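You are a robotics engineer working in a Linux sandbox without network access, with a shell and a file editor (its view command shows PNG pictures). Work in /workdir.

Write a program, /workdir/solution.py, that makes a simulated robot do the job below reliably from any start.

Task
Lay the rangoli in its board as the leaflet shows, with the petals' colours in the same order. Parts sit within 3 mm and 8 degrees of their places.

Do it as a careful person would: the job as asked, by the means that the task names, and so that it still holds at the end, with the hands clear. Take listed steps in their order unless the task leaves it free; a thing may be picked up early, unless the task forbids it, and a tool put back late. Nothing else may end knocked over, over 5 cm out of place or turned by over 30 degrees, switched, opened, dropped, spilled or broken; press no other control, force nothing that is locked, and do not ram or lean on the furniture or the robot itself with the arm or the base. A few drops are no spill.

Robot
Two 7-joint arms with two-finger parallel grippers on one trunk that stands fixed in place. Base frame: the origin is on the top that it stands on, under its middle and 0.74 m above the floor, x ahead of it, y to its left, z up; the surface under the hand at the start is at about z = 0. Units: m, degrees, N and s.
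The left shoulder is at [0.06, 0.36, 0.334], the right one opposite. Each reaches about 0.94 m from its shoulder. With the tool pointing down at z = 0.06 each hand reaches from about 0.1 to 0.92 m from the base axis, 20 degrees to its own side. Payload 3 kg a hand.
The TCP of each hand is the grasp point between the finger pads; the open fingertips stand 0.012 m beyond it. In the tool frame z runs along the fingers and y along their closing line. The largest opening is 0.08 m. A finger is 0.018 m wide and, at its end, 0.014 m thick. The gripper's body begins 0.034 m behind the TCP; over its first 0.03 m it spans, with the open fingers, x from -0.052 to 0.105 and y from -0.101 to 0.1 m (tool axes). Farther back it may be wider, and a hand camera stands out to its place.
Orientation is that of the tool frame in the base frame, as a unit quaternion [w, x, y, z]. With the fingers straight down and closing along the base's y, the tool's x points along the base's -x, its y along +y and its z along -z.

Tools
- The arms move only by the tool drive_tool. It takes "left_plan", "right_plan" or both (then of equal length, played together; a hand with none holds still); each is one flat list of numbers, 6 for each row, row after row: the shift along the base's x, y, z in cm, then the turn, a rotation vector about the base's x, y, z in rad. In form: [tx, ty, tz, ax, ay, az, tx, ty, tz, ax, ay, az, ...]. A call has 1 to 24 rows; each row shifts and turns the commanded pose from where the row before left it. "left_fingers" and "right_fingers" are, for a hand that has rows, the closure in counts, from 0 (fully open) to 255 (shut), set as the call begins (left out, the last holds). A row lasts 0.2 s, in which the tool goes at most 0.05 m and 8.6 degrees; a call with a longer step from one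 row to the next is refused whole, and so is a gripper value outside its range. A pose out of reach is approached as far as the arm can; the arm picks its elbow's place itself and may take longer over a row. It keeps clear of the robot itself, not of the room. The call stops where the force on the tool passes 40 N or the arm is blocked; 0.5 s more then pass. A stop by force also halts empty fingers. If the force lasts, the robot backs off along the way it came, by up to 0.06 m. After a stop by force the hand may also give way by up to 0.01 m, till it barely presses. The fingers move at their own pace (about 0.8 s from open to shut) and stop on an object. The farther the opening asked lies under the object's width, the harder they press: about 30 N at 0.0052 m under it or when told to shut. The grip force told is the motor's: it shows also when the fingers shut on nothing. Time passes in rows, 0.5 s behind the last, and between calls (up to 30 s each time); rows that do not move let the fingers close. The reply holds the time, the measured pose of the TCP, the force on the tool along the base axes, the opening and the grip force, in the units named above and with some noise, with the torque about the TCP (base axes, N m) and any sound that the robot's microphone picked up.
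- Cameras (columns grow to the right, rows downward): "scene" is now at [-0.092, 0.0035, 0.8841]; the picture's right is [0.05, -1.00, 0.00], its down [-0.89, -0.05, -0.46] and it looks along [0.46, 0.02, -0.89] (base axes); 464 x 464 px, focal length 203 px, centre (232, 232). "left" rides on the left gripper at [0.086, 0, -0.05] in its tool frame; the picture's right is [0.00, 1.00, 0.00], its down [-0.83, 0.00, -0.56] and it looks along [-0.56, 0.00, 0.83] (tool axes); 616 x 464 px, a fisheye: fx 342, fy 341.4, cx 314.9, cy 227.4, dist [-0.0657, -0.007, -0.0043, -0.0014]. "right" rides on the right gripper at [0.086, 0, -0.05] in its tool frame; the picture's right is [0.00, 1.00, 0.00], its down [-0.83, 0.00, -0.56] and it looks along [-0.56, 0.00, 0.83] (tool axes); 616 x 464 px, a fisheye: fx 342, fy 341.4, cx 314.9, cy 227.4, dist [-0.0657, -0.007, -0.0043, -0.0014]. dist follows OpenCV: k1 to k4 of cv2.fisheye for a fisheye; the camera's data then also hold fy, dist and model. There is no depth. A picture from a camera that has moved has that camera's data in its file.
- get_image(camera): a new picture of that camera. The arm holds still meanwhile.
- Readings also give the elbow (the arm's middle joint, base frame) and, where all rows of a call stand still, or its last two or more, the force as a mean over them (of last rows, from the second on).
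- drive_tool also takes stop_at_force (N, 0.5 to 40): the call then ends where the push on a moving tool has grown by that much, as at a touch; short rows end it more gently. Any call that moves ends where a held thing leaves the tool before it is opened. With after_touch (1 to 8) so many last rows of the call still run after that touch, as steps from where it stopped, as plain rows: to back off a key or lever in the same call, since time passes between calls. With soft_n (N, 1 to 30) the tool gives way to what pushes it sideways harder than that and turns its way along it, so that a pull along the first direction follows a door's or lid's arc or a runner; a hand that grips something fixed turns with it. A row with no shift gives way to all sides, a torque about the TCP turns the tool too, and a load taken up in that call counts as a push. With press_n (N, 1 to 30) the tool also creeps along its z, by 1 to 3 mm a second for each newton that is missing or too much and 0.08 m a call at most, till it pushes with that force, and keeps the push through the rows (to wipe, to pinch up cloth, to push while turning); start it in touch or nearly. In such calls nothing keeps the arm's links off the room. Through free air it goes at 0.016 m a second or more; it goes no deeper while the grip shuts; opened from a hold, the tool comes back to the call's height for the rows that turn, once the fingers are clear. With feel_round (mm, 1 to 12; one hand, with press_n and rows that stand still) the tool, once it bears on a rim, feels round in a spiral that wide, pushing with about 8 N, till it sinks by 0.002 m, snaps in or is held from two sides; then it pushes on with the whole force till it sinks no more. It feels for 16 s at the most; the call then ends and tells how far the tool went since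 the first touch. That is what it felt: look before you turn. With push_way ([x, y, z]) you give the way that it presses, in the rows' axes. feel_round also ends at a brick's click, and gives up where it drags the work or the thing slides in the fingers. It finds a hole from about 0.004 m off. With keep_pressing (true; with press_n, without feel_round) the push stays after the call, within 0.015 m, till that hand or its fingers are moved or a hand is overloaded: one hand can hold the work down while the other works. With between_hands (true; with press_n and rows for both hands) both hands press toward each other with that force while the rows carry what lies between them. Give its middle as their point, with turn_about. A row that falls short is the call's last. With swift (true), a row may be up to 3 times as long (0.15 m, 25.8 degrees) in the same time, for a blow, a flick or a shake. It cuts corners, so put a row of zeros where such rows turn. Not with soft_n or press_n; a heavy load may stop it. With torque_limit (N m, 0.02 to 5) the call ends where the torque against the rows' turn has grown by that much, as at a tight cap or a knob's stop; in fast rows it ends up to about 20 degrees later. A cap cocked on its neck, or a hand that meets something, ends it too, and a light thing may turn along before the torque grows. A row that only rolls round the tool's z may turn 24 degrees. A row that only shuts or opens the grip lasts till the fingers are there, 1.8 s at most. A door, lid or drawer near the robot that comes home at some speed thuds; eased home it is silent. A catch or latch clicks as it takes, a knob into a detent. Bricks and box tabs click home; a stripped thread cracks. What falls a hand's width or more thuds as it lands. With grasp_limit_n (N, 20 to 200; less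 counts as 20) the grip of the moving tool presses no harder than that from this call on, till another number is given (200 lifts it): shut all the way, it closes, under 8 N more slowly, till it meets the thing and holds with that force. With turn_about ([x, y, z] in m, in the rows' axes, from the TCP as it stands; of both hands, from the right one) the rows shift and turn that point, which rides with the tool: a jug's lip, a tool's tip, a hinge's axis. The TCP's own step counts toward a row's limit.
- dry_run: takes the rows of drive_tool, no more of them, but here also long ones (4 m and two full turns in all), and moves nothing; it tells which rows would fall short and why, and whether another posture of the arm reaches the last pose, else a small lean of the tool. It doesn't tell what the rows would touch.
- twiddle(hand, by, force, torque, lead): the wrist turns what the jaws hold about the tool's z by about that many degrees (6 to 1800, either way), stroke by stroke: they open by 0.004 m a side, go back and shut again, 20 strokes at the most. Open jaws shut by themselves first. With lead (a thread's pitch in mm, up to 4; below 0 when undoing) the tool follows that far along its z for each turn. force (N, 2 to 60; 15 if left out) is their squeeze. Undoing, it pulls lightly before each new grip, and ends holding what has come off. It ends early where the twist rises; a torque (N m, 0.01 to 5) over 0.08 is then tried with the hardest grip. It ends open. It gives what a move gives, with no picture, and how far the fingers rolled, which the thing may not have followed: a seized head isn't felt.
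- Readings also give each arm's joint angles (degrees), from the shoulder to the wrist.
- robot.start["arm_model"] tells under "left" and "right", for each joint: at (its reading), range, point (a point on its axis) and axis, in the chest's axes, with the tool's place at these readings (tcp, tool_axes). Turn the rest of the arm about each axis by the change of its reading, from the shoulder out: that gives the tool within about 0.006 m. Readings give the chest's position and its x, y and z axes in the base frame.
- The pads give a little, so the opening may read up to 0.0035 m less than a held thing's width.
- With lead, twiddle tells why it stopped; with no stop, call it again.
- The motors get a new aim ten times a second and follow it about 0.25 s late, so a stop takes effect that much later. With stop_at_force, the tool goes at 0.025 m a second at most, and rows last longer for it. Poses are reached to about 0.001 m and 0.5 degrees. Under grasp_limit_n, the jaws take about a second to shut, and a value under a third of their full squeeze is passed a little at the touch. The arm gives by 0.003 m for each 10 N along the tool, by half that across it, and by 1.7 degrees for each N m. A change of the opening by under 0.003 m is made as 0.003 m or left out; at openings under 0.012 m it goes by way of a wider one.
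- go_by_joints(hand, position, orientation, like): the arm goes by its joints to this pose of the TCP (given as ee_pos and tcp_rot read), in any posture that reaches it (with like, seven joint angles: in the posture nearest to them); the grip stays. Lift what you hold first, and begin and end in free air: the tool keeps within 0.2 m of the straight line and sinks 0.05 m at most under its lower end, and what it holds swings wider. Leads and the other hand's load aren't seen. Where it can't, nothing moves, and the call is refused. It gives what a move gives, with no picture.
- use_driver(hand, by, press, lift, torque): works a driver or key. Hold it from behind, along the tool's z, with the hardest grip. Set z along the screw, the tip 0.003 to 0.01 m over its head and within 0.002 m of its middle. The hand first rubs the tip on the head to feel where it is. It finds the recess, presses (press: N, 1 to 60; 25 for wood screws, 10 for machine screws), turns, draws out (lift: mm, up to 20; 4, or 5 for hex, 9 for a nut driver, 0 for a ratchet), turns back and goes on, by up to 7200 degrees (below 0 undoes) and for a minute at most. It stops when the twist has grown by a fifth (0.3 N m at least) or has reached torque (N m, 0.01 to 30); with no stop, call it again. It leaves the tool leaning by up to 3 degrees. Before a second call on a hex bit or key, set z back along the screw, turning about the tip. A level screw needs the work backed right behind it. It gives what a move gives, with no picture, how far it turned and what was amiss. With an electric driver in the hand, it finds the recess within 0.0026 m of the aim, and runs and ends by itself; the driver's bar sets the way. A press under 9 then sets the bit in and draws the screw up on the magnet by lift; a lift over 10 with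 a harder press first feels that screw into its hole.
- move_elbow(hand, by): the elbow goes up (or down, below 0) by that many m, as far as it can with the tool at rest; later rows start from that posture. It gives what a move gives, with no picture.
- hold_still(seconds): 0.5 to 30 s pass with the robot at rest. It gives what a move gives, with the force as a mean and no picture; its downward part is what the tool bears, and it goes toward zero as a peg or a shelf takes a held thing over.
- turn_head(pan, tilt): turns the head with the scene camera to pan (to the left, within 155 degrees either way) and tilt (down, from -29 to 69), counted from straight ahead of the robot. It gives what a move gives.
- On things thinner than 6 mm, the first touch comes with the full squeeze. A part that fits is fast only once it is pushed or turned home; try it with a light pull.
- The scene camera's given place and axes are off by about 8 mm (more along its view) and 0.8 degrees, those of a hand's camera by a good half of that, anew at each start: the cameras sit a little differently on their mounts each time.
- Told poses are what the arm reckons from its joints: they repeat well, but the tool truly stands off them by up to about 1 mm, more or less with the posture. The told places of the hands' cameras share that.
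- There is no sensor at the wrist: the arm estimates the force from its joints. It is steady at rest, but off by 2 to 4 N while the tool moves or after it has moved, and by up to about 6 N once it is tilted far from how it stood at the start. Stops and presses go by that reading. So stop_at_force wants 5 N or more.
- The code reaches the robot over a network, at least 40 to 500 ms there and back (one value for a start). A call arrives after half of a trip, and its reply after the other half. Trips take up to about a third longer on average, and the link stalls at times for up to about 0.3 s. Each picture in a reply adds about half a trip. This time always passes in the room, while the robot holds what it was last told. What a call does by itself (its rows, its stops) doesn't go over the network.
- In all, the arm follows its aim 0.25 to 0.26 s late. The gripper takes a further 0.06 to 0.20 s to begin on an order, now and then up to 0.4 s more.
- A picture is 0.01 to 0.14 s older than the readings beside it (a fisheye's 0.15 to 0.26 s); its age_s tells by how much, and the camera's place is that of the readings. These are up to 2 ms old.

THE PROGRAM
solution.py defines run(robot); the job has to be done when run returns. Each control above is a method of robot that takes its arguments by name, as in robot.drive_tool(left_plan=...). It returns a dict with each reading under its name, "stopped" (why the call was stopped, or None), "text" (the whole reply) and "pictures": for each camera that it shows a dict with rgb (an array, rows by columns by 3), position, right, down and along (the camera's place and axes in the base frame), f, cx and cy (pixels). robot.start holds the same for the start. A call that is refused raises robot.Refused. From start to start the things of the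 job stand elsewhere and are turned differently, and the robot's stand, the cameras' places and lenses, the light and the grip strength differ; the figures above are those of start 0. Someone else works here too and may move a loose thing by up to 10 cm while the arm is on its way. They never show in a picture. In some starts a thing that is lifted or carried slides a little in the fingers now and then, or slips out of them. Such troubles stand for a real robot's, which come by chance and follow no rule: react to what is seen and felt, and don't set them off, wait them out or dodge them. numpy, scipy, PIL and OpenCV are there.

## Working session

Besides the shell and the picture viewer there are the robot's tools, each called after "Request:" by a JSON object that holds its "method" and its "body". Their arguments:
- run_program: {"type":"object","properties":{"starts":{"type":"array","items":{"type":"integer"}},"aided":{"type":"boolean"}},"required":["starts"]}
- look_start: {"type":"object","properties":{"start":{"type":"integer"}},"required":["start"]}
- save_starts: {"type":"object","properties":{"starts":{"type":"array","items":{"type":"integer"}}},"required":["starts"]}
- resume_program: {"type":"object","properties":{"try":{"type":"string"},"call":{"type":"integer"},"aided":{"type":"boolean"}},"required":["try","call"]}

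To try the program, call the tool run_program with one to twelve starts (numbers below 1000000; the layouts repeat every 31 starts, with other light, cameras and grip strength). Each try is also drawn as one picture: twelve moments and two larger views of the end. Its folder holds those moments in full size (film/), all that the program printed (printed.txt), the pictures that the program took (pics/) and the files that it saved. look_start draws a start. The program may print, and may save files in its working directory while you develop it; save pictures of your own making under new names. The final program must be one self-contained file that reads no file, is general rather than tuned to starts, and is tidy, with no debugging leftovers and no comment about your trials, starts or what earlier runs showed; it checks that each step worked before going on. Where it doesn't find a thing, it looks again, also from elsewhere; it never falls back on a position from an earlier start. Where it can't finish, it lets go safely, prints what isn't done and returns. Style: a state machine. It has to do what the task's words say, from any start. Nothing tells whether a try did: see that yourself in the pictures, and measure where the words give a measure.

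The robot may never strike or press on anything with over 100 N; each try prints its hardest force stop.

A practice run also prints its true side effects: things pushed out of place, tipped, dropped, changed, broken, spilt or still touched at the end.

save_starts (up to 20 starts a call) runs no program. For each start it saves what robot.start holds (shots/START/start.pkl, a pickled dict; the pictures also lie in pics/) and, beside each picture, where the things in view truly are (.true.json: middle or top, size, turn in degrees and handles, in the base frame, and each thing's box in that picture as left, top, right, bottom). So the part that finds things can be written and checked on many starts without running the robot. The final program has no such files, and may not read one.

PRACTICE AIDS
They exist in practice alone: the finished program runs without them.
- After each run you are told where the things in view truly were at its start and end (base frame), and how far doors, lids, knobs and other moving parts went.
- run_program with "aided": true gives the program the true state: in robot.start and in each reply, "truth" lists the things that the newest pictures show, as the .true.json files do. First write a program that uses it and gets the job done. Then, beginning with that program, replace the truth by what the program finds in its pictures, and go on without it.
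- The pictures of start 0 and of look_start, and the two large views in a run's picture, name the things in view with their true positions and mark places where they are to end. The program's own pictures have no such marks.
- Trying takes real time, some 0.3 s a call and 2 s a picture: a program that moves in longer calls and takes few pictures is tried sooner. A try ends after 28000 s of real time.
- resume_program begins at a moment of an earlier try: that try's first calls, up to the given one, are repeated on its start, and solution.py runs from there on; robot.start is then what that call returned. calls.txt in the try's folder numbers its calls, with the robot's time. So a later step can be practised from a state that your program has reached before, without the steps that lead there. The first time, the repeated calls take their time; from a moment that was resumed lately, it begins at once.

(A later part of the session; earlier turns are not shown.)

```bash
cd /workdir && cat src/a_*.py src/b_*.py src/c_*.py
```

```text
"""Lay a rangoli in its board as the leaflet shows.

The job is a state machine (class Job). It finds the board, calibrates the hand
cameras on the board's dots, reads the leaflet, maps the loose parts and then
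lays them in the leaflet's order: dish, tea light, small petals, large petals.
Lengths are in metres, angles in degrees, poses are 4 x 4 matrices in the base frame.
"""
import time
from dataclasses import dataclass
from functools import cache

import cv2
import numpy as np
from scipy.optimize import least_squares
from scipy.sparse.csgraph import dijkstra
from scipy.spatial.transform import Rotation


# ---------------------------------------------------------------- geometry

def spin(axis, degrees):
    """Rotation matrices about a coordinate axis."""
    angle = np.radians(np.asarray(degrees, float))
    i, j = (axis + 1) % 3, (axis + 2) % 3
    matrix = np.zeros(angle.shape + (3, 3))
    matrix[..., axis, axis] = 1
    matrix[..., i, i] = matrix[..., j, j] = np.cos(angle)
    matrix[..., j, i] = np.sin(angle)
    matrix[..., i, j] = -np.sin(angle)
    return matrix


def join(place, axes):
    """Poses from places and rotation matrices."""
    shape = np.broadcast_shapes(np.shape(place)[:-1], np.shape(axes)[:-2])
    matrix = np.zeros(shape + (4, 4))
    matrix[..., :3, :3], matrix[..., :3, 3], matrix[..., 3, 3] = axes, place, 1
    return matrix


def pose(x=0.0, y=0.0, z=0.0, yaw=0.0, pitch=0.0, roll=0.0):
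    place = np.stack(np.broadcast_arrays(x, y, z), -1)
    return join(place, spin(2, yaw) @ spin(1, pitch) @ spin(0, roll))


def carry(frame, points):
    """Points given in a frame (or in many frames), in the frame's parent."""
    return points @ np.swapaxes(frame[..., :3, :3], -1, -2) + frame[..., None, :3, 3]


def yaw_of(frame):
    return np.degrees(np.arctan2(frame[1, 0], frame[0, 0]))


def lean_of(frame):
    return np.degrees(np.arccos(np.clip(frame[2, 2], -1, 1)))


def wrap(degrees, period=360.0):
    return (degrees + period / 2) % period - period / 2


def apart(first, second):
    """Distance of two poses as seen from above."""
    return float(np.linalg.norm(first[:2, 3] - second[:2, 3]))


def raised(frame, by):
    return pose(z=by) @ frame


def moved_to(frame, spot, turn):
    """A pose at the same height over another spot, turned about the vertical."""
    return join([*spot, frame[2, 3]], spin(2, turn) @ frame[:3, :3])


def levelled(frame, z=0.0):
    return pose(frame[0, 3], frame[1, 3], z, yaw_of(frame))


def grid(*axes):
    return np.stack(np.meshgrid(*axes, indexing="ij"), -1).reshape(-1, len(axes))


def circle(radius, z, count):
    angle = np.arange(count) * 2 * np.pi / count
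    return np.stack([radius * np.cos(angle), radius * np.sin(angle), np.full(count, z)], -1)


def teardrop(half_length, swell, z, count, power=1.0, shift=0.0):
    """A petal's contour, anticlockwise from its tip, which points along x."""
    t = (np.arange(count) + 0.5) * 2 * np.pi / count
    return np.stack([shift + half_length * np.cos(t), swell * np.sin(t) * np.sin(t / 2) ** power,
                     np.full(count, z)], -1)


def to_posts(points, posts):
    """Distance of points from the nearest upright cylinder (rows of x, y, radius, top)."""
    if not len(posts):
        return np.full(points.shape[:-1], np.inf)
    posts = np.asarray(posts)
    side = np.hypot(points[..., 0, None] - posts[:, 0], points[..., 1, None] - posts[:, 1]) - posts[:, 2]
    above = points[..., 2, None] - posts[:, 3]
    return np.where((side > 0) & (above > 0), np.hypot(side, above), np.maximum(side, above)).min(-1)


def to_box(points, low, high):
    out = np.maximum(low - points, points - high)
    return np.linalg.norm(np.maximum(out, 0), axis=-1) + np.minimum(out.max(-1), 0)


# ---------------------------------------------------------------- the robot's build

HANDS = ("left", "right")
OTHER = {"left": "right", "right": "left"}
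MIRROR = {"left": -1, "right": 1}
SHOULDER = {"left": np.array([0.06, 0.36, 0.334]), "right": np.array([0.06, -0.36, 0.334])}
UPPER_ARM, ELBOW_OFFSET, FOREARM, WRIST_OFFSET, TOOL_LENGTH = 0.316, 0.0825, 0.384, 0.088, 0.207
JOINT_LOW = np.array([-135, -92, -120, 25, -157, -24, -202.0])
JOINT_HIGH = np.array([135, 92, 120, 167.5, 157, 172, 112.0])
FULL_OPENING, FINGERTIP, FINGER_HALF_WIDTH, PALM_DEPTH = 0.08, 0.0124, 0.009, 0.031
DOWNWARD = np.diag([-1.0, 1.0, -1.0, 1.0])          # tool axes with the camera on the -x side
CAMERA_ON_TOOL = np.array([0.086, 0.0, -0.05])
SIGHT_LINE = spin(1, -25.0)[:, 2]                   # through the middle of what the fingers leave of its picture
KEEP_OUT = (0.065, 0.353, 0.092)                    # x, y and radius round a column that the controller forbids


def beads(link, first, last, radius, count):
    return [(link, *centre, radius) for centre in np.linspace(first, last, count)]


# The body as balls: link number, centre in that link's axes, radius.
LINK_BALLS = np.array(
    beads(0, (0, 0, -0.19), (0, 0, -0.07), 0.058, 4) + beads(0, (0, -0.03, 0), (0, -0.072, 0), 0.058, 2)
    + beads(1, (0, 0.03, 0), (0, 0.072, 0), 0.058, 2) + beads(1, (0, 0, 0.08), (0, 0, 0.2), 0.058, 4)
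    + beads(2, (-0.0825, 0, -0.08), (0, 0.03, 0), 0.056, 3) + [(2, 0, 0.058, 0, 0.053)]
    + beads(3, (0, -0.02, 0), (0, -0.058, 0), 0.053, 2) + beads(3, (-0.06, -0.01, 0.05), (-0.0825, 0, 0.11), 0.056, 2)
    + beads(4, (0, 0, -0.23), (0, 0.02, -0.19), 0.055, 2) + beads(4, (0, 0.065, -0.15), (0, 0.085, -0.06), 0.035, 3)
    + beads(4, (0, 0.03, 0), (0, 0.08, 0), 0.05, 2)
    + [(5, 0, -0.005, 0, 0.048)] + beads(5, (-0.088, 0, -0.04), (-0.088, 0, 0.04), 0.047, 3))
PALM_BALLS = np.array(
    [(6, 0, 0, -0.135, 0.046), (6, 0.06, 0, -0.084, 0.012), (6, 0.093, 0, -0.067, 0.024)]
    + beads(6, (0, -0.07, -0.125), (0, 0.07, -0.125), 0.028, 2)
    + beads(6, (0, -0.078, -0.082), (0, 0.078, -0.082), 0.029, 5)
    + beads(6, (0, -0.083, -0.054), (0, 0.083, -0.054), 0.022, 9)
    + beads(6, (-0.036, 0, -0.058), (-0.036, 0, -0.075), 0.02, 2))
BODY_BALLS = np.vstack([LINK_BALLS, PALM_BALLS])
BALL_LINK, BALL_RADIUS = BODY_BALLS[:, 0].astype(int), BODY_BALLS[:, 4]
FOLDING_PAIRS = np.nonzero(BALL_LINK[None] - np.maximum(BALL_LINK, 1)[:, None] >= 3)
FINGER_BALLS = np.array([(x, y, z, 0.004) for x in (-0.006, 0.006) for y in (0.004, 0.011) for z in (0.0084, -0.001)]
                        + [(0, 0.012, -0.014, 0.01), (0, 0.015, -0.027, 0.012)])


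def hand_balls(opening):
    """Palm, camera and fingers in the tool frame: rows of centre and radius."""
    finger = FINGER_BALLS + [0, opening / 2, 0, 0]
    return np.vstack([PALM_BALLS[:, 1:], finger, finger * [1, -1, 1, 1]])


def link_frames(hand, joints):
    """Poses of the seven links; the last is the tool's."""
    joints = np.asarray(joints, float)
    axes = [spin(2, MIRROR[hand] * joints[..., 0])]
    for i in range(1, 7):
        axes.append(axes[-1] @ (spin(1, joints[..., i]) if i % 2 else spin(2, MIRROR[hand] * joints[..., i])))
    shoulder = np.broadcast_to(SHOULDER[hand], joints.shape[:-1] + (3,))
    elbow = shoulder + axes[2] @ [ELBOW_OFFSET, 0, UPPER_ARM]
    wrist = elbow + axes[3] @ [-ELBOW_OFFSET, 0, FOREARM]
    tool = wrist + axes[5] @ [-WRIST_OFFSET, 0, TOOL_LENGTH]
    return join(np.stack([shoulder, shoulder, elbow, elbow, wrist, wrist, tool], -2), np.stack(axes, -3))


def tool_pose(hand, joints):
    return link_frames(hand, joints)[..., 6, :, :]


def body_centres(hand, joints):
    frames = link_frames(hand, joints)[..., BALL_LINK, :3, :]
    local = BODY_BALLS[:, 1:4] * [1, MIRROR[hand], 1]
    return np.einsum("...nij,nj->...ni", frames[..., :3], local) + frames[..., 3]


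def postures(hand, tool):
    """Joint angles that reach a tool pose: closed form, for a sweep of the last joint."""
    side, last = MIRROR[hand], np.arange(JOINT_LOW[6], JOINT_HIGH[6], 1.5)
    x6, y6, z6 = np.moveaxis(tool[:3, :3] @ spin(2, -side * last), -1, 0)
    wrist = tool[:3, 3] - TOOL_LENGTH * z6 + WRIST_OFFSET * x6 - SHOULDER[hand]
    upper, fore = np.hypot(UPPER_ARM, ELBOW_OFFSET), np.hypot(FOREARM, ELBOW_OFFSET)
    found = []
    with np.errstate(invalid="ignore", divide="ignore"):
        q4 = (np.arccos(((wrist ** 2).sum(1) - upper ** 2 - fore ** 2) / (2 * upper * fore))
              + np.arctan2(ELBOW_OFFSET, UPPER_ARM) + np.arctan2(ELBOW_OFFSET, FOREARM))
        along = ELBOW_OFFSET * np.sin(q4) + FOREARM + UPPER_ARM * np.cos(q4)
        across = ELBOW_OFFSET * (np.cos(q4) - 1) - UPPER_ARM * np.sin(q4)
        a, b = (wrist * z6).sum(1), -(wrist * x6).sum(1)
        for branch in (-1, 1):
            q6 = np.arctan2(b, a) + branch * np.arccos(along / np.hypot(a, b))
            z4 = np.cos(q6)[:, None] * z6 - np.sin(q6)[:, None] * x6
            x4 = (wrist - along[:, None] * z4) / across[:, None]
            y4 = np.cross(z4, x4)
            q5 = np.arctan2(-(y6 * x4).sum(1), (y6 * y4).sum(1))
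            z3 = np.cos(q4)[:, None] * z4 - np.sin(q4)[:, None] * x4
            x3 = np.cross(y4, z3)
            for flip in (1, -1):
                found.append(np.degrees(np.stack([
                    side * np.arctan2(flip * z3[:, 1], flip * z3[:, 0]), flip * np.arccos(z3[:, 2]),
                    side * np.arctan2(flip * y4[:, 2], -flip * x3[:, 2]), q4, side * q5,
                    (q6 + np.pi / 2) % (2 * np.pi) - np.pi / 2, np.radians(last)], -1)))
        found = np.vstack(found)
        return found[((found >= JOINT_LOW) & (found <= JOINT_HIGH)).all(1)]


def awkwardness(joints):
    """0 for an upright elbow and a plain wrist; it grows with twist and near the joints' stops."""
    room = np.minimum(joints - JOINT_LOW, JOINT_HIGH - joints)
    return ((np.clip(1 - room / 14, 0, None) ** 2).sum(-1) * 1.5
            + np.abs(joints[..., 4]) / 60 + np.abs(joints[..., 2]) / 90)


def joint_distance(first, second):
    return np.linalg.norm((first - second) * [1.5, 1.5, 1, 1.2, 0.8, 0.8, 0.5], axis=-1) / 150


def column_gap(tool, balls):
    """How far a hand stays outside of what is forbidden round the arms' columns."""
    centres = carry(tool, balls[:, :3])
    x, y, radius = KEEP_OUT
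    return (np.hypot(centres[..., 0] - x, np.abs(centres[..., 1]) - y) - radius - balls[:, 3]).min(-1)


def to_trunk(points):
    """Distance from the arms' feet and the head's pole."""
    mirrored = np.concatenate([points[..., :1], np.abs(points[..., 1:2]), points[..., 2:]], -1)
    pole_x = -0.01 - 0.14 * np.clip(points[..., 2] - 0.1, 0, None)
    return np.min([to_posts(mirrored, [(0.06, 0.36, 0.072, 0.06), (0.06, 0.36, 0.06, 0.14), (0, 0, 0.05, 0.07)]),
                   to_box(mirrored, (-0.095, 0.265, 0), (0.06, 0.455, 0.03)),
                   to_box(mirrored, (-0.095, 0.295, 0), (0.05, 0.425, 0.11)),
                   to_box(points, (-0.06, -0.03, 0.07), (0.065, 0.03, 0.115)),
                   np.hypot(points[..., 0] - pole_x, points[..., 1]) - 0.03], 0)


# ---------------------------------------------------------------- the things

BOARD_RADIUS, BOARD_TOP, RIM_TOP = 0.152, 0.017, 0.023
BOARD_DOTS = np.array([(radius * np.cos(angle), radius * np.sin(angle), 0.0187)
                       for sector in np.radians(np.arange(0, 360, 60))
                       for radius, angle in [(0.102, sector), (0.140, sector)]
                       + [(0.144, sector + 0.1 * step) for step in (-3, -2, -1, 1, 2, 3)]])
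DISH_FLOOR, DISH_DOTS = 0.0143, circle(0.02315, 0.0211, 12)
LEAFLET_WIDTH, LEAFLET_DEPTH, LEAFLET_HEIGHT, LEAFLET_SLANT = 0.42, 0.193, 0.265, 28.0
MUG_RADIUS, MUG_WITH_HANDLE, MUG_HEIGHT = 0.043, 0.075, 0.081
WORKPLACE_HALF_WIDTH, CLUTTER_HEIGHT = 0.8, 0.22        # farther aside of the board, other people's things may stand
LEVEL = 2.8                                 # a part that seems to lean no more than this stands flat
PAGE = pose(pitch=LEAFLET_SLANT - 90)       # in the leaflet's frame; x runs up the page, y to its left


@dataclass(frozen=True, eq=False)
class Shape:
    """A kind of part. Its frame lies in the middle of its underside, x towards a petal's tip."""
    name: str
    length: float
    width: float
    height: float
    waist: float        # where along x it is widest
    bare: float         # so much of its foot has to stand out of the fingers to go into its place
    posts: tuple        # upright cylinders that make it up: x, radius, top
    ring: float = 0.0   # distance of its pockets from the board's middle

    @property
    def round(self):
        return not self.ring

    def outline(self):
        if self.round:
            return circle(self.width / 2, 0, 72)
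        return teardrop(self.length / 2, 0.635 * self.width, 0, 72, 0.88)

    def hull(self):
        x, _, top = self.posts[-1]
        return np.vstack([self.outline(), self.outline() + [0, 0, self.height], (x, 0, top)])


LARGE = Shape("large petal", 0.067, 0.038, 0.020, -0.011, 0.0075,
              ((-0.014, 0.0195, 0.022), (0.004, 0.0165, 0.022), (0.024, 0.009, 0.022)), 0.1055)
SMALL = Shape("small petal", 0.042, 0.024, 0.020, -0.007, 0.0075,
              ((-0.009, 0.0123, 0.022), (0.003, 0.0103, 0.022), (0.015, 0.006, 0.022)), 0.0595)
DISH = Shape("lamp dish", 0.052, 0.052, 0.020, 0.0, 0.0075, ((0.0, 0.026, 0.022),))
LIGHT = Shape("tea light", 0.036, 0.036, 0.017, 0.0, 0.0092, ((0.0, 0.0185, 0.018), (0.0, 0.006, 0.035)))


@dataclass(eq=False)
class Part:
    shape: Shape
    colour: str
    frame: np.ndarray
    seen_from: float = 1.0      # distance of the camera that placed it; 0 once it is known to lie in its slot
    sureness: float = 1.0       # share of its marks that were found
    tumbled: bool = False       # it does not stand as it should, and its pose is known only roughly

    def __str__(self):
        return f"{self.colour} {self.shape.name}"

    def posts(self):
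        x, radius, top = np.array(self.shape.posts).T
        centres = carry(self.frame, np.stack([x, 0 * x, top / 2], -1))
        leaning, upright = np.hypot(*self.frame[:2, 2]), abs(self.frame[2, 2])
        return np.column_stack([centres[:, :2], np.hypot(radius, leaning * top / 2),
                                centres[:, 2] + upright * top / 2 + leaning * radius])

    def balls(self):
        """Its lower half as balls in its own frame."""
        return np.array([(x, 0, radius, radius) for x, radius, _ in self.shape.posts])


@dataclass(eq=False)
class Slot:
    shape: Shape
    colour: str
    on_board: np.ndarray

    def __str__(self):
        where = "in the middle" if self.shape.round else f"at {yaw_of(self.on_board):.0f} degrees"
        return f"{self.colour} {self.shape.name} {where}"

    def takes(self, part):
        return (part.shape, part.colour) == (self.shape, self.colour)

    def holds(self, part, board):
        """Whether the part lies in this slot, and all the way down."""
        off = np.linalg.inv(board @ self.on_board) @ part.frame
        x, y, z = (off @ pose(z=0.01))[:3, 3] - [0, 0, 0.01]
        seated = z < 0.002 if self.shape.round else z < 0.0014 and abs(yaw_of(off)) < 7
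        return self.takes(part) and not part.tumbled and seated and np.hypot(x, y) < 0.0026 and lean_of(off) < LEVEL


def posts_of(parts):
    return [post for part in parts for post in part.posts()]


def gap_between(part, others):
    """How much room there is between a part and the nearest of some others, as seen from above."""
    posts = part.posts()
    return (to_posts(posts[:, :3] * [1, 1, 0], posts_of(others)) - posts[:, 2]).min()


def kinds_of(slots):
    return list(dict.fromkeys((slot.shape, slot.colour) for slot in slots))


class World:
    """What is known to stand on the table, and how far balls keep clear of it."""

    def __init__(self):
        self.board = None
        self.leaflet = None         # middle of its front foot; x runs to its back
        self.parts = []
        self.mug = None
        self.unknown_below = LEAFLET_HEIGHT + 0.02

    def on_board(self, part):
        return apart(part.frame, self.board) < BOARD_RADIUS + 0.005

    def foot_height(self, place, shape):
        """How high a part's underside lies if it stands at this place."""
        from_middle = np.linalg.norm(place[:2] - self.board[:2, 3])
        if from_middle > BOARD_RADIUS:
            return 0.0
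        return BOARD_TOP + DISH_FLOOR * (shape is LIGHT and from_middle < DISH.width / 2)

    def to_leaflet(self, points):
        x, y, z = np.moveaxis((points - self.leaflet[:3, 3]) @ self.leaflet[:3, :3], -1, 0)
        face = np.max([x * PAGE[0, 2] + z * PAGE[2, 2], x - LEAFLET_DEPTH, z - LEAFLET_HEIGHT], 0)
        edge = np.abs(y) - LEAFLET_WIDTH / 2
        return np.where((face > 0) & (edge > 0), np.hypot(face, edge), np.maximum(face, edge))

    def to_tall(self, points):
        distance = to_posts(points, [] if self.mug is None else [(*self.mug[:2], MUG_WITH_HANDLE, MUG_HEIGHT)])
        if self.board is not None:
            aside = np.abs(points[..., 1] - self.board[1, 3])
            distance = np.minimum(distance, np.maximum(WORKPLACE_HALF_WIDTH - aside, points[..., 2] - CLUTTER_HEIGHT))
        return distance if self.leaflet is None else np.minimum(distance, self.to_leaflet(points))

    def to_low(self, points, without=()):
        posts = posts_of(part for part in self.parts if part not in without)
        if self.board is not None:
            posts.append((*self.board[:2, 3], BOARD_RADIUS, RIM_TOP))
        return np.minimum(to_posts(points, posts), points[..., 2] - self.unknown_below)

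    def hand_gap(self, tool, balls, without=()):
        """Clearance of the hand at tool poses; below 0 it is too near to something."""
        centres, radius = carry(tool, balls[:, :3]), balls[:, 3]
        trunk = np.minimum(np.hypot(centres[..., 0], centres[..., 1]) - 0.038, to_trunk(centres) - 0.004)
        margin = np.where(radius > 0.015, 0.003, 0.001)
        gap = np.min([self.to_low(centres, without) - margin, self.to_tall(centres) - 0.008, trunk], 0)
        return np.minimum((gap - radius).min(-1), column_gap(tool, balls))

    def arm_gap(self, hand, joints, other_joints):
        """Clearance of an arm's links from the things, the trunk, each other and the other arm."""
        centres = body_centres(hand, joints)
        first, second = FOLDING_PAIRS
        folded = (np.linalg.norm(centres[..., first, :] - centres[..., second, :], axis=-1)
                  - BALL_RADIUS[first] - BALL_RADIUS[second]).min(-1)
        outer, radius = centres[..., BALL_LINK >= 2, :], BALL_RADIUS[BALL_LINK >= 2]
        other = body_centres(OTHER[hand], other_joints)
        to_other = (np.linalg.norm(outer[..., None, :] - other, axis=-1) - BALL_RADIUS).min(-1) - 0.03
        things = np.minimum(self.to_tall(outer) - 0.02, outer[..., 2] - self.unknown_below - 0.07)
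        things = np.where(BALL_LINK[BALL_LINK >= 2] < 6, things, np.inf)
        return np.minimum(folded - 0.025, (np.min([things, to_other, to_trunk(outer)], 0) - radius).min(-1))
```

```bash
cd /workdir && cat src/e_*.py
```

```text
# ---------------------------------------------------------------- planning

CARRY_HEIGHT = 0.10         # of the tool, over the table and over the board
LOOK_ABOVE = 0.05           # the last look at a part is taken this far above its grip
TRAVEL_GAP = 0.012          # kept on top of the margins while the arm goes by its joints
AWKWARD = 7.5               # from this cost on, it may be better to set a part aside and take it anew
PICKING_PLAYS = (0.009, 0.006, 0.004, 0.0025)       # between each open finger and the part
RIGHTING_TILTS = (0, 15, -15, 30, -28, 45, 55)
PARKED = np.array([28.0, -22.0, -82.0, 112.0, -22.0, 70.0, -45.0])


@dataclass(eq=False)
class Grip:
    on_part: np.ndarray     # the tool in the part's frame
    width: float
    cost: float


@dataclass(eq=False)
class Reach:
    """A tool pose at the table, with the postures that stand above it and can go down to it."""
    grip: Grip
    tool: np.ndarray
    top: np.ndarray
    opening: float
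    joints: np.ndarray
    costs: np.ndarray


@dataclass(eq=False)
class Errand:
    """A part, the hand and grip that take it, and where it goes: a slot or a free spot."""
    part: Part
    hand: str
    pick: Reach
    pick_joints: np.ndarray
    goal: np.ndarray
    slot: Slot
    cost: float


def tips_below(tilt):
    """How far the fingertips' lowest corner lies under the TCP."""
    return FINGERTIP * np.cos(np.radians(tilt)) + FINGER_HALF_WIDTH * abs(np.sin(np.radians(tilt)))


def grip_at(shape, yaw, tilt, bare, offset=0.0, cost=0.0):
    """A grip at a part's waist, or offset along the pads, that leaves so much of its foot bare."""
    waist = pose(x=shape.waist, yaw=yaw) @ pose(x=offset)
    outline = carry(np.linalg.inv(waist), shape.outline())
    pinched = outline[np.abs(outline[:, 0]) < FINGER_HALF_WIDTH + 0.002, 1]
    height = bare + tips_below(tilt) * (1 - 0.004 * abs(tilt) * (shape is not LIGHT))
    place = pose(y=(pinched.min() + pinched.max()) / 2, z=height)
    return Grip(waist @ place @ pose(pitch=tilt) @ DOWNWARD, np.ptp(pinched), cost + abs(tilt) / 9)


@cache
def laying_grips(shape):
    """Groups of grips that serve to lay a part; a round part may change its grip within a group."""
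    if shape.round:
        return [[grip_at(shape, yaw, tilt, shape.bare) for yaw in range(0, 360, 15)]
                for tilt in ((0,) if shape is LIGHT else (0, 15, -15))]
    return [[grip_at(shape, yaw, tilt, shape.bare, 0.002 * np.cos(np.radians(yaw)))]
            for tilt in (0, 15, -15) for yaw in (0, 180)]


@cache
def shifting_grips(shape):
    """Groups of grips that serve to move a part out of a tight place, the safest first."""
    groups = []
    for tilt in (0, -15, 15, -24, -30, 30, 45):
        for offset in (0, -0.005, 0.005, 0.009 * np.sign(tilt))[:4 if abs(tilt) > 20 else 3]:
            grips = [grip_at(shape, yaw, tilt, 0.005, offset,
                             200 * abs(offset) + (0 if shape.round else min(abs(wrap(yaw, 180)) / 10, 4)))
                     for yaw in range(0, 360, 10)]
            groups += [grips] if shape.round else [[grip] for grip in grips]
    return sorted(groups, key=lambda group: group[0].cost)


def pinches_of(part):
    """Ways to close level jaws on a part that lies anyhow: by its walls or by its faces.

    Each is a level pose midway between the jaws, their width, how far above that pose they find a hold, and a cost.
    """
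    shape, hull = part.shape, carry(part.frame, part.shape.hull())
    wall = abs(part.frame[2, 2]) * shape.height / 2
    pinches = [(pose(shape.waist * abs(np.cos(np.radians(yaw))), 0, shape.height / 2, yaw), wall,
                0 if shape.round else 3 * bool(yaw % 90)) for yaw in range(0, 360, 15 if shape.round else 30)]
    if shape is not LIGHT:
        pinches += [(pose(shape.waist / 2, 0, shape.height / 2, roll=roll), shape.width / 3, 0) for roll in (90, -90)]
    for pinch, hold, cost in pinches:
        middle, closing = (part.frame @ pinch)[:3, 3], (part.frame @ pinch)[:3, 1]
        if abs(closing[2]) < (0.15 if shape.round and hold == wall else 0.72):
            level = pose(*middle, yaw=np.degrees(np.arctan2(-closing[0], closing[1])))
            across = carry(np.linalg.inv(level), hull)[:, 1]
            width = np.ptp(across)
            yield (level @ pose(y=across.min() + width / 2), width, hold - abs(closing[2]) * width / 2,
                   cost + 4 * abs(closing[2]) + 20 * width)


def righted(shape, grip, tilt):
    """The pose of a held part just over the table when the tool has this tilt, and the cost of letting it go there."""
    tool = pose(pitch=tilt) @ DOWNWARD
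    frame, balls = tool @ np.linalg.inv(grip.on_part), hand_balls(grip.width)
    part_low = carry(frame, shape.hull())[:, 2].min()
    low = min(part_low, (carry(tool, balls[:, :3])[:, 2] - balls[:, 3]).min() - 0.0035)
    on_end = 0 if shape.round else abs(frame[2, 0])
    turns_left = np.interp(lean_of(frame), (0, 30, 70, 100, 125, 180), (0, 0.2, 0.9, 1.1, 1.9, 2.1))
    return raised(frame, -low), 10 * turns_left + abs(tilt) / 30 + 150 * (part_low - low) + 2 * on_end


def alike(first, second):
    return apart(first, second) < 0.02 and np.abs(first - second)[:3, :3].max() < 0.2


def cheapest(errands):
    return min(filter(None, errands), key=lambda errand: errand.cost, default=None)


class Planner:
    def __init__(self, world, joints_of, can_take):
        self.world = world
        self.joints_of = joints_of
        self.can_take = can_take    # asks the controller whether a hand may be at a pose at all
        self.failed = []            # hand, tool pose and posture that the robot could not take
        self.mishaps = []           # hand and tool pose with which a part could not be laid
        self.random = np.random.default_rng(0)

    def free_postures(self, hand, tool, other_joints=PARKED):
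        joints = postures(hand, tool)
        failed = [posture for name, other, posture in self.failed if name == hand and alike(other, tool)]
        for failed_joints in failed:
            joints = joints[joint_distance(joints, failed_joints) > 0.4 * len(failed) ** 2]
        joints = joints[np.argsort(awkwardness(joints))[:60]]
        return joints[self.world.arm_gap(hand, joints, other_joints) > 0]

    def reach(self, hand, grip, tool, above, plays, without):
        """How the hand gets down to a tool pose, with the first finger play that has room; or None."""
        if np.linalg.norm(tool[:2, 3] - SHOULDER[hand][:2]) > 0.93:
            return None
        column = np.array([tool, raised(tool, 0.012), raised(tool, above - 0.02)])
        for play in plays:
            opening = min(grip.width + 2 * play, FULL_OPENING)
            gap = self.world.hand_gap(column, hand_balls(opening), without).min()
            if gap >= 0:
                break
        else:
            return None
        low = self.free_postures(hand, tool)
        if not len(low):
            return None
        aside = np.vstack([np.zeros(3), circle(TRAVEL_GAP + 0.001, 0, 12)])
        tops = pose(*aside.T) @ raised(tool, above)
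        top = tops[np.minimum(self.world.hand_gap(tops, hand_balls(opening), without), TRAVEL_GAP).argmax()]
        high = self.free_postures(hand, top)
        if not len(high):
            return None
        step = joint_distance(high[:, None], low[None])
        costs = awkwardness(high) + (awkwardness(low) + 4 * step + 1e3 * (step > 0.3)).min(1)
        best = np.argsort(costs)[:8]
        best = best[costs[best] < 1e3]
        squeeze = max(0.02 - column_gap(tool, hand_balls(opening)), 0)
        if not len(best) or (squeeze and not self.can_take(hand, tool)):
            return None
        mishaps = sum(name == hand and alike(other, tool) for name, other in self.mishaps)
        extra = 150 * (plays[0] - play) + 75 * squeeze + 1.5 * mishaps
        return Reach(grip, tool, top, opening, high[best], costs[best] / 2 + extra)

    def pick_reach(self, hand, part, grip):
        return self.reach(hand, grip, part.frame @ grip.on_part, LOOK_ABOVE, PICKING_PLAYS, [part])

    def place_reach(self, hand, part, grip, goal):
        tool = goal @ grip.on_part
        beneath = [other for other in self.world.parts if other.shape is DISH and apart(other.frame, goal) < 0.01]
        return self.reach(hand, grip, tool, max(CARRY_HEIGHT - tool[2, 3], 0.06), (0.004, 0.002), (part, *beneath))

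    def hover(self, hand, part, grip, goal):
        """The best posture above a goal from which a held part can be set down there, and its reach."""
        best, best_cost = (None, None), np.inf
        for turn in range(0, 360, 5) if part.shape.round or part.tumbled else (0,):
            reach = self.place_reach(hand, part, grip, moved_to(goal, goal[:2, 3], turn))
            if reach:
                costs = reach.costs + joint_distance(reach.joints, self.joints_of(hand))
                if costs.min() < best_cost:
                    best, best_cost = (reach.joints[costs.argmin()], reach), costs.min()
        return best

    def errands(self, part, hand, groups, goals):
        """For each group of grips and each goal (pose, slot), the cheapest errand if there is one."""
        for group in groups:
            picks = [reach for grip in group if (reach := self.pick_reach(hand, part, grip))]
            if not picks:
                continue
            for goal, slot in goals:
                best = None
                for place in filter(None, (self.place_reach(hand, part, grip, goal) for grip in group)):
                    for pick in picks:
                        costs = (pick.costs + 0.3 * joint_distance(pick.joints, self.joints_of(hand))
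                                 + (place.costs + joint_distance(pick.joints[:, None], place.joints[None])).min(1))
                        if best is None or costs.min() + pick.grip.cost < best.cost:
                            best = Errand(part, hand, pick, pick.joints[costs.argmin()], goal, slot,
                                          costs.min() + pick.grip.cost)
                if best:
                    yield best

    def laying(self, part, slots, working_hand):
        """The best errand that takes the part straight to one of the slots, or None."""
        goals = [(self.world.board @ slot.on_board, slot) for slot in slots if slot.takes(part) and not part.tumbled]
        best = None
        for group in laying_grips(part.shape):
            for hand in HANDS:
                change = 0.8 * (hand != working_hand)
                if best is None or best.cost > group[0].cost + change:
                    for errand in self.errands(part, hand, [group], goals):
                        errand.cost += change
                        if best is None or errand.cost < best.cost:
                            best = errand
        return best

    def shifting(self, part, slots, spots):
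        """The best errand that takes the part to a free spot, or None. Its cost includes laying it from there."""
        if part.tumbled or self.world.on_board(part):
            return self.righting(part, spots)

        @cache
        def laying_cost(x, y, yaw):
            frame, part.frame = part.frame, pose(x, y, yaw=yaw)
            errand = self.laying(part, slots, None)
            part.frame = frame
            return errand.cost if errand else np.inf

        layers = [hand for hand in HANDS if any(
            self.place_reach(hand, part, grip, self.world.board @ slot.on_board)
            for slot in slots if slot.takes(part) for group in laying_grips(part.shape) for grip in group)]
        if not layers:
            return None
        spots = {hand: self.spots_for(part, spots, hand, layers, part.frame[:2, 3]) for hand in HANDS}
        yaws = yaw_of(part.frame) + np.array([0] if part.shape.round else [0, 45, -45, 90, -90])
        best, tries = None, 0
        for group in shifting_grips(part.shape):
            if best and (best.cost < group[0].cost + 5 or tries > 5):
                break
            for hand in HANDS:
                goals = [(pose(*spot, yaw=yaw), None) for spot in spots[hand] for yaw in yaws]
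                errands = sorted(self.errands(part, hand, [group], goals), key=lambda errand: errand.cost)
                tries += bool(errands)
                for errand in errands:
                    if best is None or errand.cost + 1.5 < best.cost:
                        errand.cost += laying_cost(*errand.goal[:2, 3], yaw_of(errand.goal))
                        if errand.cost < (best.cost if best else np.inf):
                            best = errand
        return best

    def righting_grips(self, part):
        """For each pinch, tilt and place along the pads, the lowest grips for which there is room."""
        hull = carry(part.frame, part.shape.hull()[::4])
        for level, width, hold, cost in pinches_of(part):
            for tilt, aside in grid(RIGHTING_TILTS, (0, 0.004, -0.004, 0.008, -0.008)):
                lifts = np.arange(0, max(hold + tips_below(tilt) - 0.002, 0.001), 0.002)
                tools = level @ pose(x=aside, z=lifts, pitch=tilt) @ DOWNWARD
                under_palm = carry(np.linalg.inv(tools), hull)[..., 2].min(1) > -PALM_DEPTH
                free = [under_palm & (self.world.hand_gap(tools, hand_balls(width + 2 * play), [part]) >= 0)
                        for play in (PICKING_PLAYS[1], PICKING_PLAYS[-1])]
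                for lowest in {some.argmax() for some in free if some.any()}:
                    yield Grip(np.linalg.inv(part.frame) @ tools[lowest], width,
                               cost + abs(tilt) / 30 + 150 * lifts[lowest] + 300 * abs(aside))

    def righting(self, part, spots):
        """The best errand that takes a part from anyhow to a free spot, turned as far upright as one grip allows."""
        spots = {hand: self.spots_for(part, spots, hand, [hand], part.frame[:2, 3]) for hand in HANDS}
        choices = [(grip, *righted(part.shape, grip, tilt))
                   for grip in self.righting_grips(part) for tilt in RIGHTING_TILTS]
        errands = []
        for grip, frame, cost in sorted(choices, key=lambda choice: choice[0].cost + choice[2]):
            for hand in HANDS:
                goals = [(moved_to(frame, spot, turn), None) for spot in spots[hand][:2] for turn in range(0, 360, 45)]
                errand = cheapest(self.errands(part, hand, [[grip]], goals))
                if errand:
                    errand.cost += cost
                    errands.append(errand)
            if len(errands) > 8:
                break
        return cheapest(errands)

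    def spots_for(self, part, spots, hand, next_hands, near):
        """A few bare spots with room for the fingers, near a place and at an easy distance from the arms."""
        points = np.column_stack([spots, np.full(len(spots), 0.012)])
        posts = posts_of(other for other in self.world.parts if other is not part)
        posts.append((*self.world.board[:2, 3], BOARD_RADIUS - 0.005, 1))
        room = np.minimum(to_posts(points, posts), self.world.to_tall(points) - 0.06)
        to_arm = {name: np.linalg.norm(spots - SHOULDER[name][:2], axis=1) for name in HANDS}
        strain = {name: 4 * np.clip(np.abs(to_arm[name] - 0.52) - 0.17, 0, None) for name in HANDS}
        cost = (np.linalg.norm(spots - near, axis=1) + 8 * np.clip(0.075 - room, 0, None)
                + strain[hand] + 2 * np.min([strain[name] for name in next_hands], 0)
                + 6 * np.clip(0.27 - np.minimum(*to_arm.values()), 0, None))
        usable = (room > part.shape.length / 2 + 0.018) & (to_trunk(points) > 0.14)
        chosen = []
        for spot in spots[usable][np.argsort(cost[usable])]:
            if len(chosen) < 4 and all(np.linalg.norm(spot - other) > 0.1 for other in chosen):
                chosen.append(spot)
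        return chosen

    def viewpoint(self, hand, target, distance, yaws, tilts):
        """The best posture whose camera has the target in the clear middle of its picture, or None."""
        best, best_cost = None, np.inf
        for rank, tilt in enumerate(tilts):
            for yaw in yaws:
                tool = pose(*target, yaw=yaw, pitch=tilt) @ DOWNWARD @ pose(*-(CAMERA_ON_TOOL + distance * SIGHT_LINE))
                if self.world.hand_gap(tool, hand_balls(FULL_OPENING)) > 0.02:
                    joints = self.free_postures(hand, tool)
                    costs = awkwardness(joints) + joint_distance(joints, self.joints_of(hand)) + 0.4 * rank
                    if len(joints) and costs.min() < best_cost:
                        best, best_cost = joints[costs.argmin()], costs.min()
        return best

    def lookouts(self, hand, height):
        """Easy postures all round an arm's column from which its camera looks down."""
        found = []
        for azimuth, radius in grid(np.arange(-110, 111, 22), (0.3, 0.42, 0.56)):
            for yaw, tilt in ((180, 25), (180, 0), (0, 0), (90, 10), (-90, 10)):
                tool = (pose(*SHOULDER[hand][:2], yaw=azimuth) @ pose(x=radius, z=height, yaw=yaw, pitch=tilt)
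                        @ DOWNWARD @ pose(*-CAMERA_ON_TOOL))
                over_table = tool[0, 3] > -0.05 and abs(tool[1, 3]) < 0.8
                if over_table and self.world.hand_gap(tool, hand_balls(FULL_OPENING)) > 0.02:
                    found += [joints for joints in self.free_postures(hand, tool)[:1] if awkwardness(joints) < 1.2]
        return found

    def route(self, hand, goal, opening, load=None):
        """Postures from the present one to the goal, with free straight ways in joint space between them.

        load: balls of a held part in the tool frame. It is carried low and level where that can be done.
        """
        start, other = self.joints_of(hand), self.joints_of(OTHER[hand])
        balls = hand_balls(opening) if load is None else np.vstack([hand_balls(opening), load])
        ends = tool_pose(hand, np.array([start, goal]))

        def slack(joints):
            return np.stack([self.world.arm_gap(hand, joints, other),
                             self.world.hand_gap(tool_pose(hand, joints), balls) - TRAVEL_GAP], -1)

        allowed = np.minimum(slack(np.array([start, goal])).min(0) - 0.001, 0)

        def free(joints):
            return (slack(joints) >= allowed).all(-1)

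        def way(first, second):
            return np.linspace(first, second, int(np.abs(second - first).max() / 2) + 3)

        direct = way(start, goal)
        if free(direct).all() and (load is None or tool_pose(hand, direct)[:, 2, 3].max() < ends[:, 2, 3].max() + 0.04):
            return [goal]
        for spread in (0, 18, 40):
            nodes = self.waypoints(hand, start, goal, spread)
            nodes = np.vstack([start, goal, nodes[free(nodes)]])
            lengths = joint_distance(nodes[:, None], nodes[None])
            costs = lengths + 0.1
            if load is not None:
                tool = tool_pose(hand, nodes)
                burden = 8 * np.clip(tool[:, 2, 3] - CARRY_HEIGHT, 0, None) + 3 * (1 + tool[:, 2, 2])
                costs += lengths * (burden[:, None] + burden[None] + lengths)
            path = self.shortest_path(nodes, costs, lambda i, j: (slack(way(nodes[i], nodes[j])) - allowed).min(-1))
            if path:
                return list(nodes[path[1:]])
        return None

    @staticmethod
    def shortest_path(nodes, costs, slack_along):
        """From node 0 to node 1. Ways are tried only when they lie on the best path that is left."""
        checked, spans = set(), nodes[None] - nodes[:, None]
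        for _ in range(200):
            before = dijkstra(costs, indices=1, return_predecessors=True)[1]
            if before[0] < 0:
                break
            path = [0]
            while path[-1] != 1:
                path.append(before[path[-1]])
            for i, j in zip(path, path[1:]):
                slack = np.zeros(1) if (i, j) in checked else slack_along(i, j)
                if slack.min() < 0:
                    blocked = (nodes[i] + spans[i, j] * slack.argmin() / (len(slack) - 1) - nodes)[:, None]
                    share = np.clip((blocked * spans).sum(-1) / ((spans ** 2).sum(-1) + 1e-9), 0, 1)
                    costs[joint_distance(share[..., None] * spans, blocked) < -0.7 * slack.min()] = 0
                    costs[i, j] = costs[j, i] = 0
                    break
                checked.add((i, j))
            else:
                return path
        return None

    def waypoints(self, hand, start, goal, spread):
        """Postures near the straight way between two others: swung round the column, raised, or scattered."""
        column = SHOULDER[hand][:2]
        ends = tool_pose(hand, np.array([start, goal]))[:, :3, 3]
        offsets = ends[:, :2] - column
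        polar = np.column_stack([np.linalg.norm(offsets, axis=1), np.arctan2(offsets[:, 1], offsets[:, 0]), ends[:, 2]])
        nodes = []
        for share in np.linspace(0, 1, 7):
            between = start + share * (goal - start)
            tool = tool_pose(hand, between)
            radius, azimuth, height = polar[0] + share * (polar[1] - polar[0])
            for out, up in grid((0, -0.1, 0.05, 0.15), (0, 0.04, 0.12, 0.28)):
                tool[:3, 3] = *(column + (radius + out) * np.array([np.cos(azimuth), np.sin(azimuth)])), height + up
                joints = postures(hand, tool)
                if len(joints):
                    nodes.append(joints[joint_distance(joints, between).argmin()])
        if spread:
            nodes += list(np.linspace(start, goal, 250) + self.random.normal(0, spread, (250, 7)))
        return np.clip(np.reshape(nodes, (-1, 7)), JOINT_LOW, JOINT_HIGH)
```

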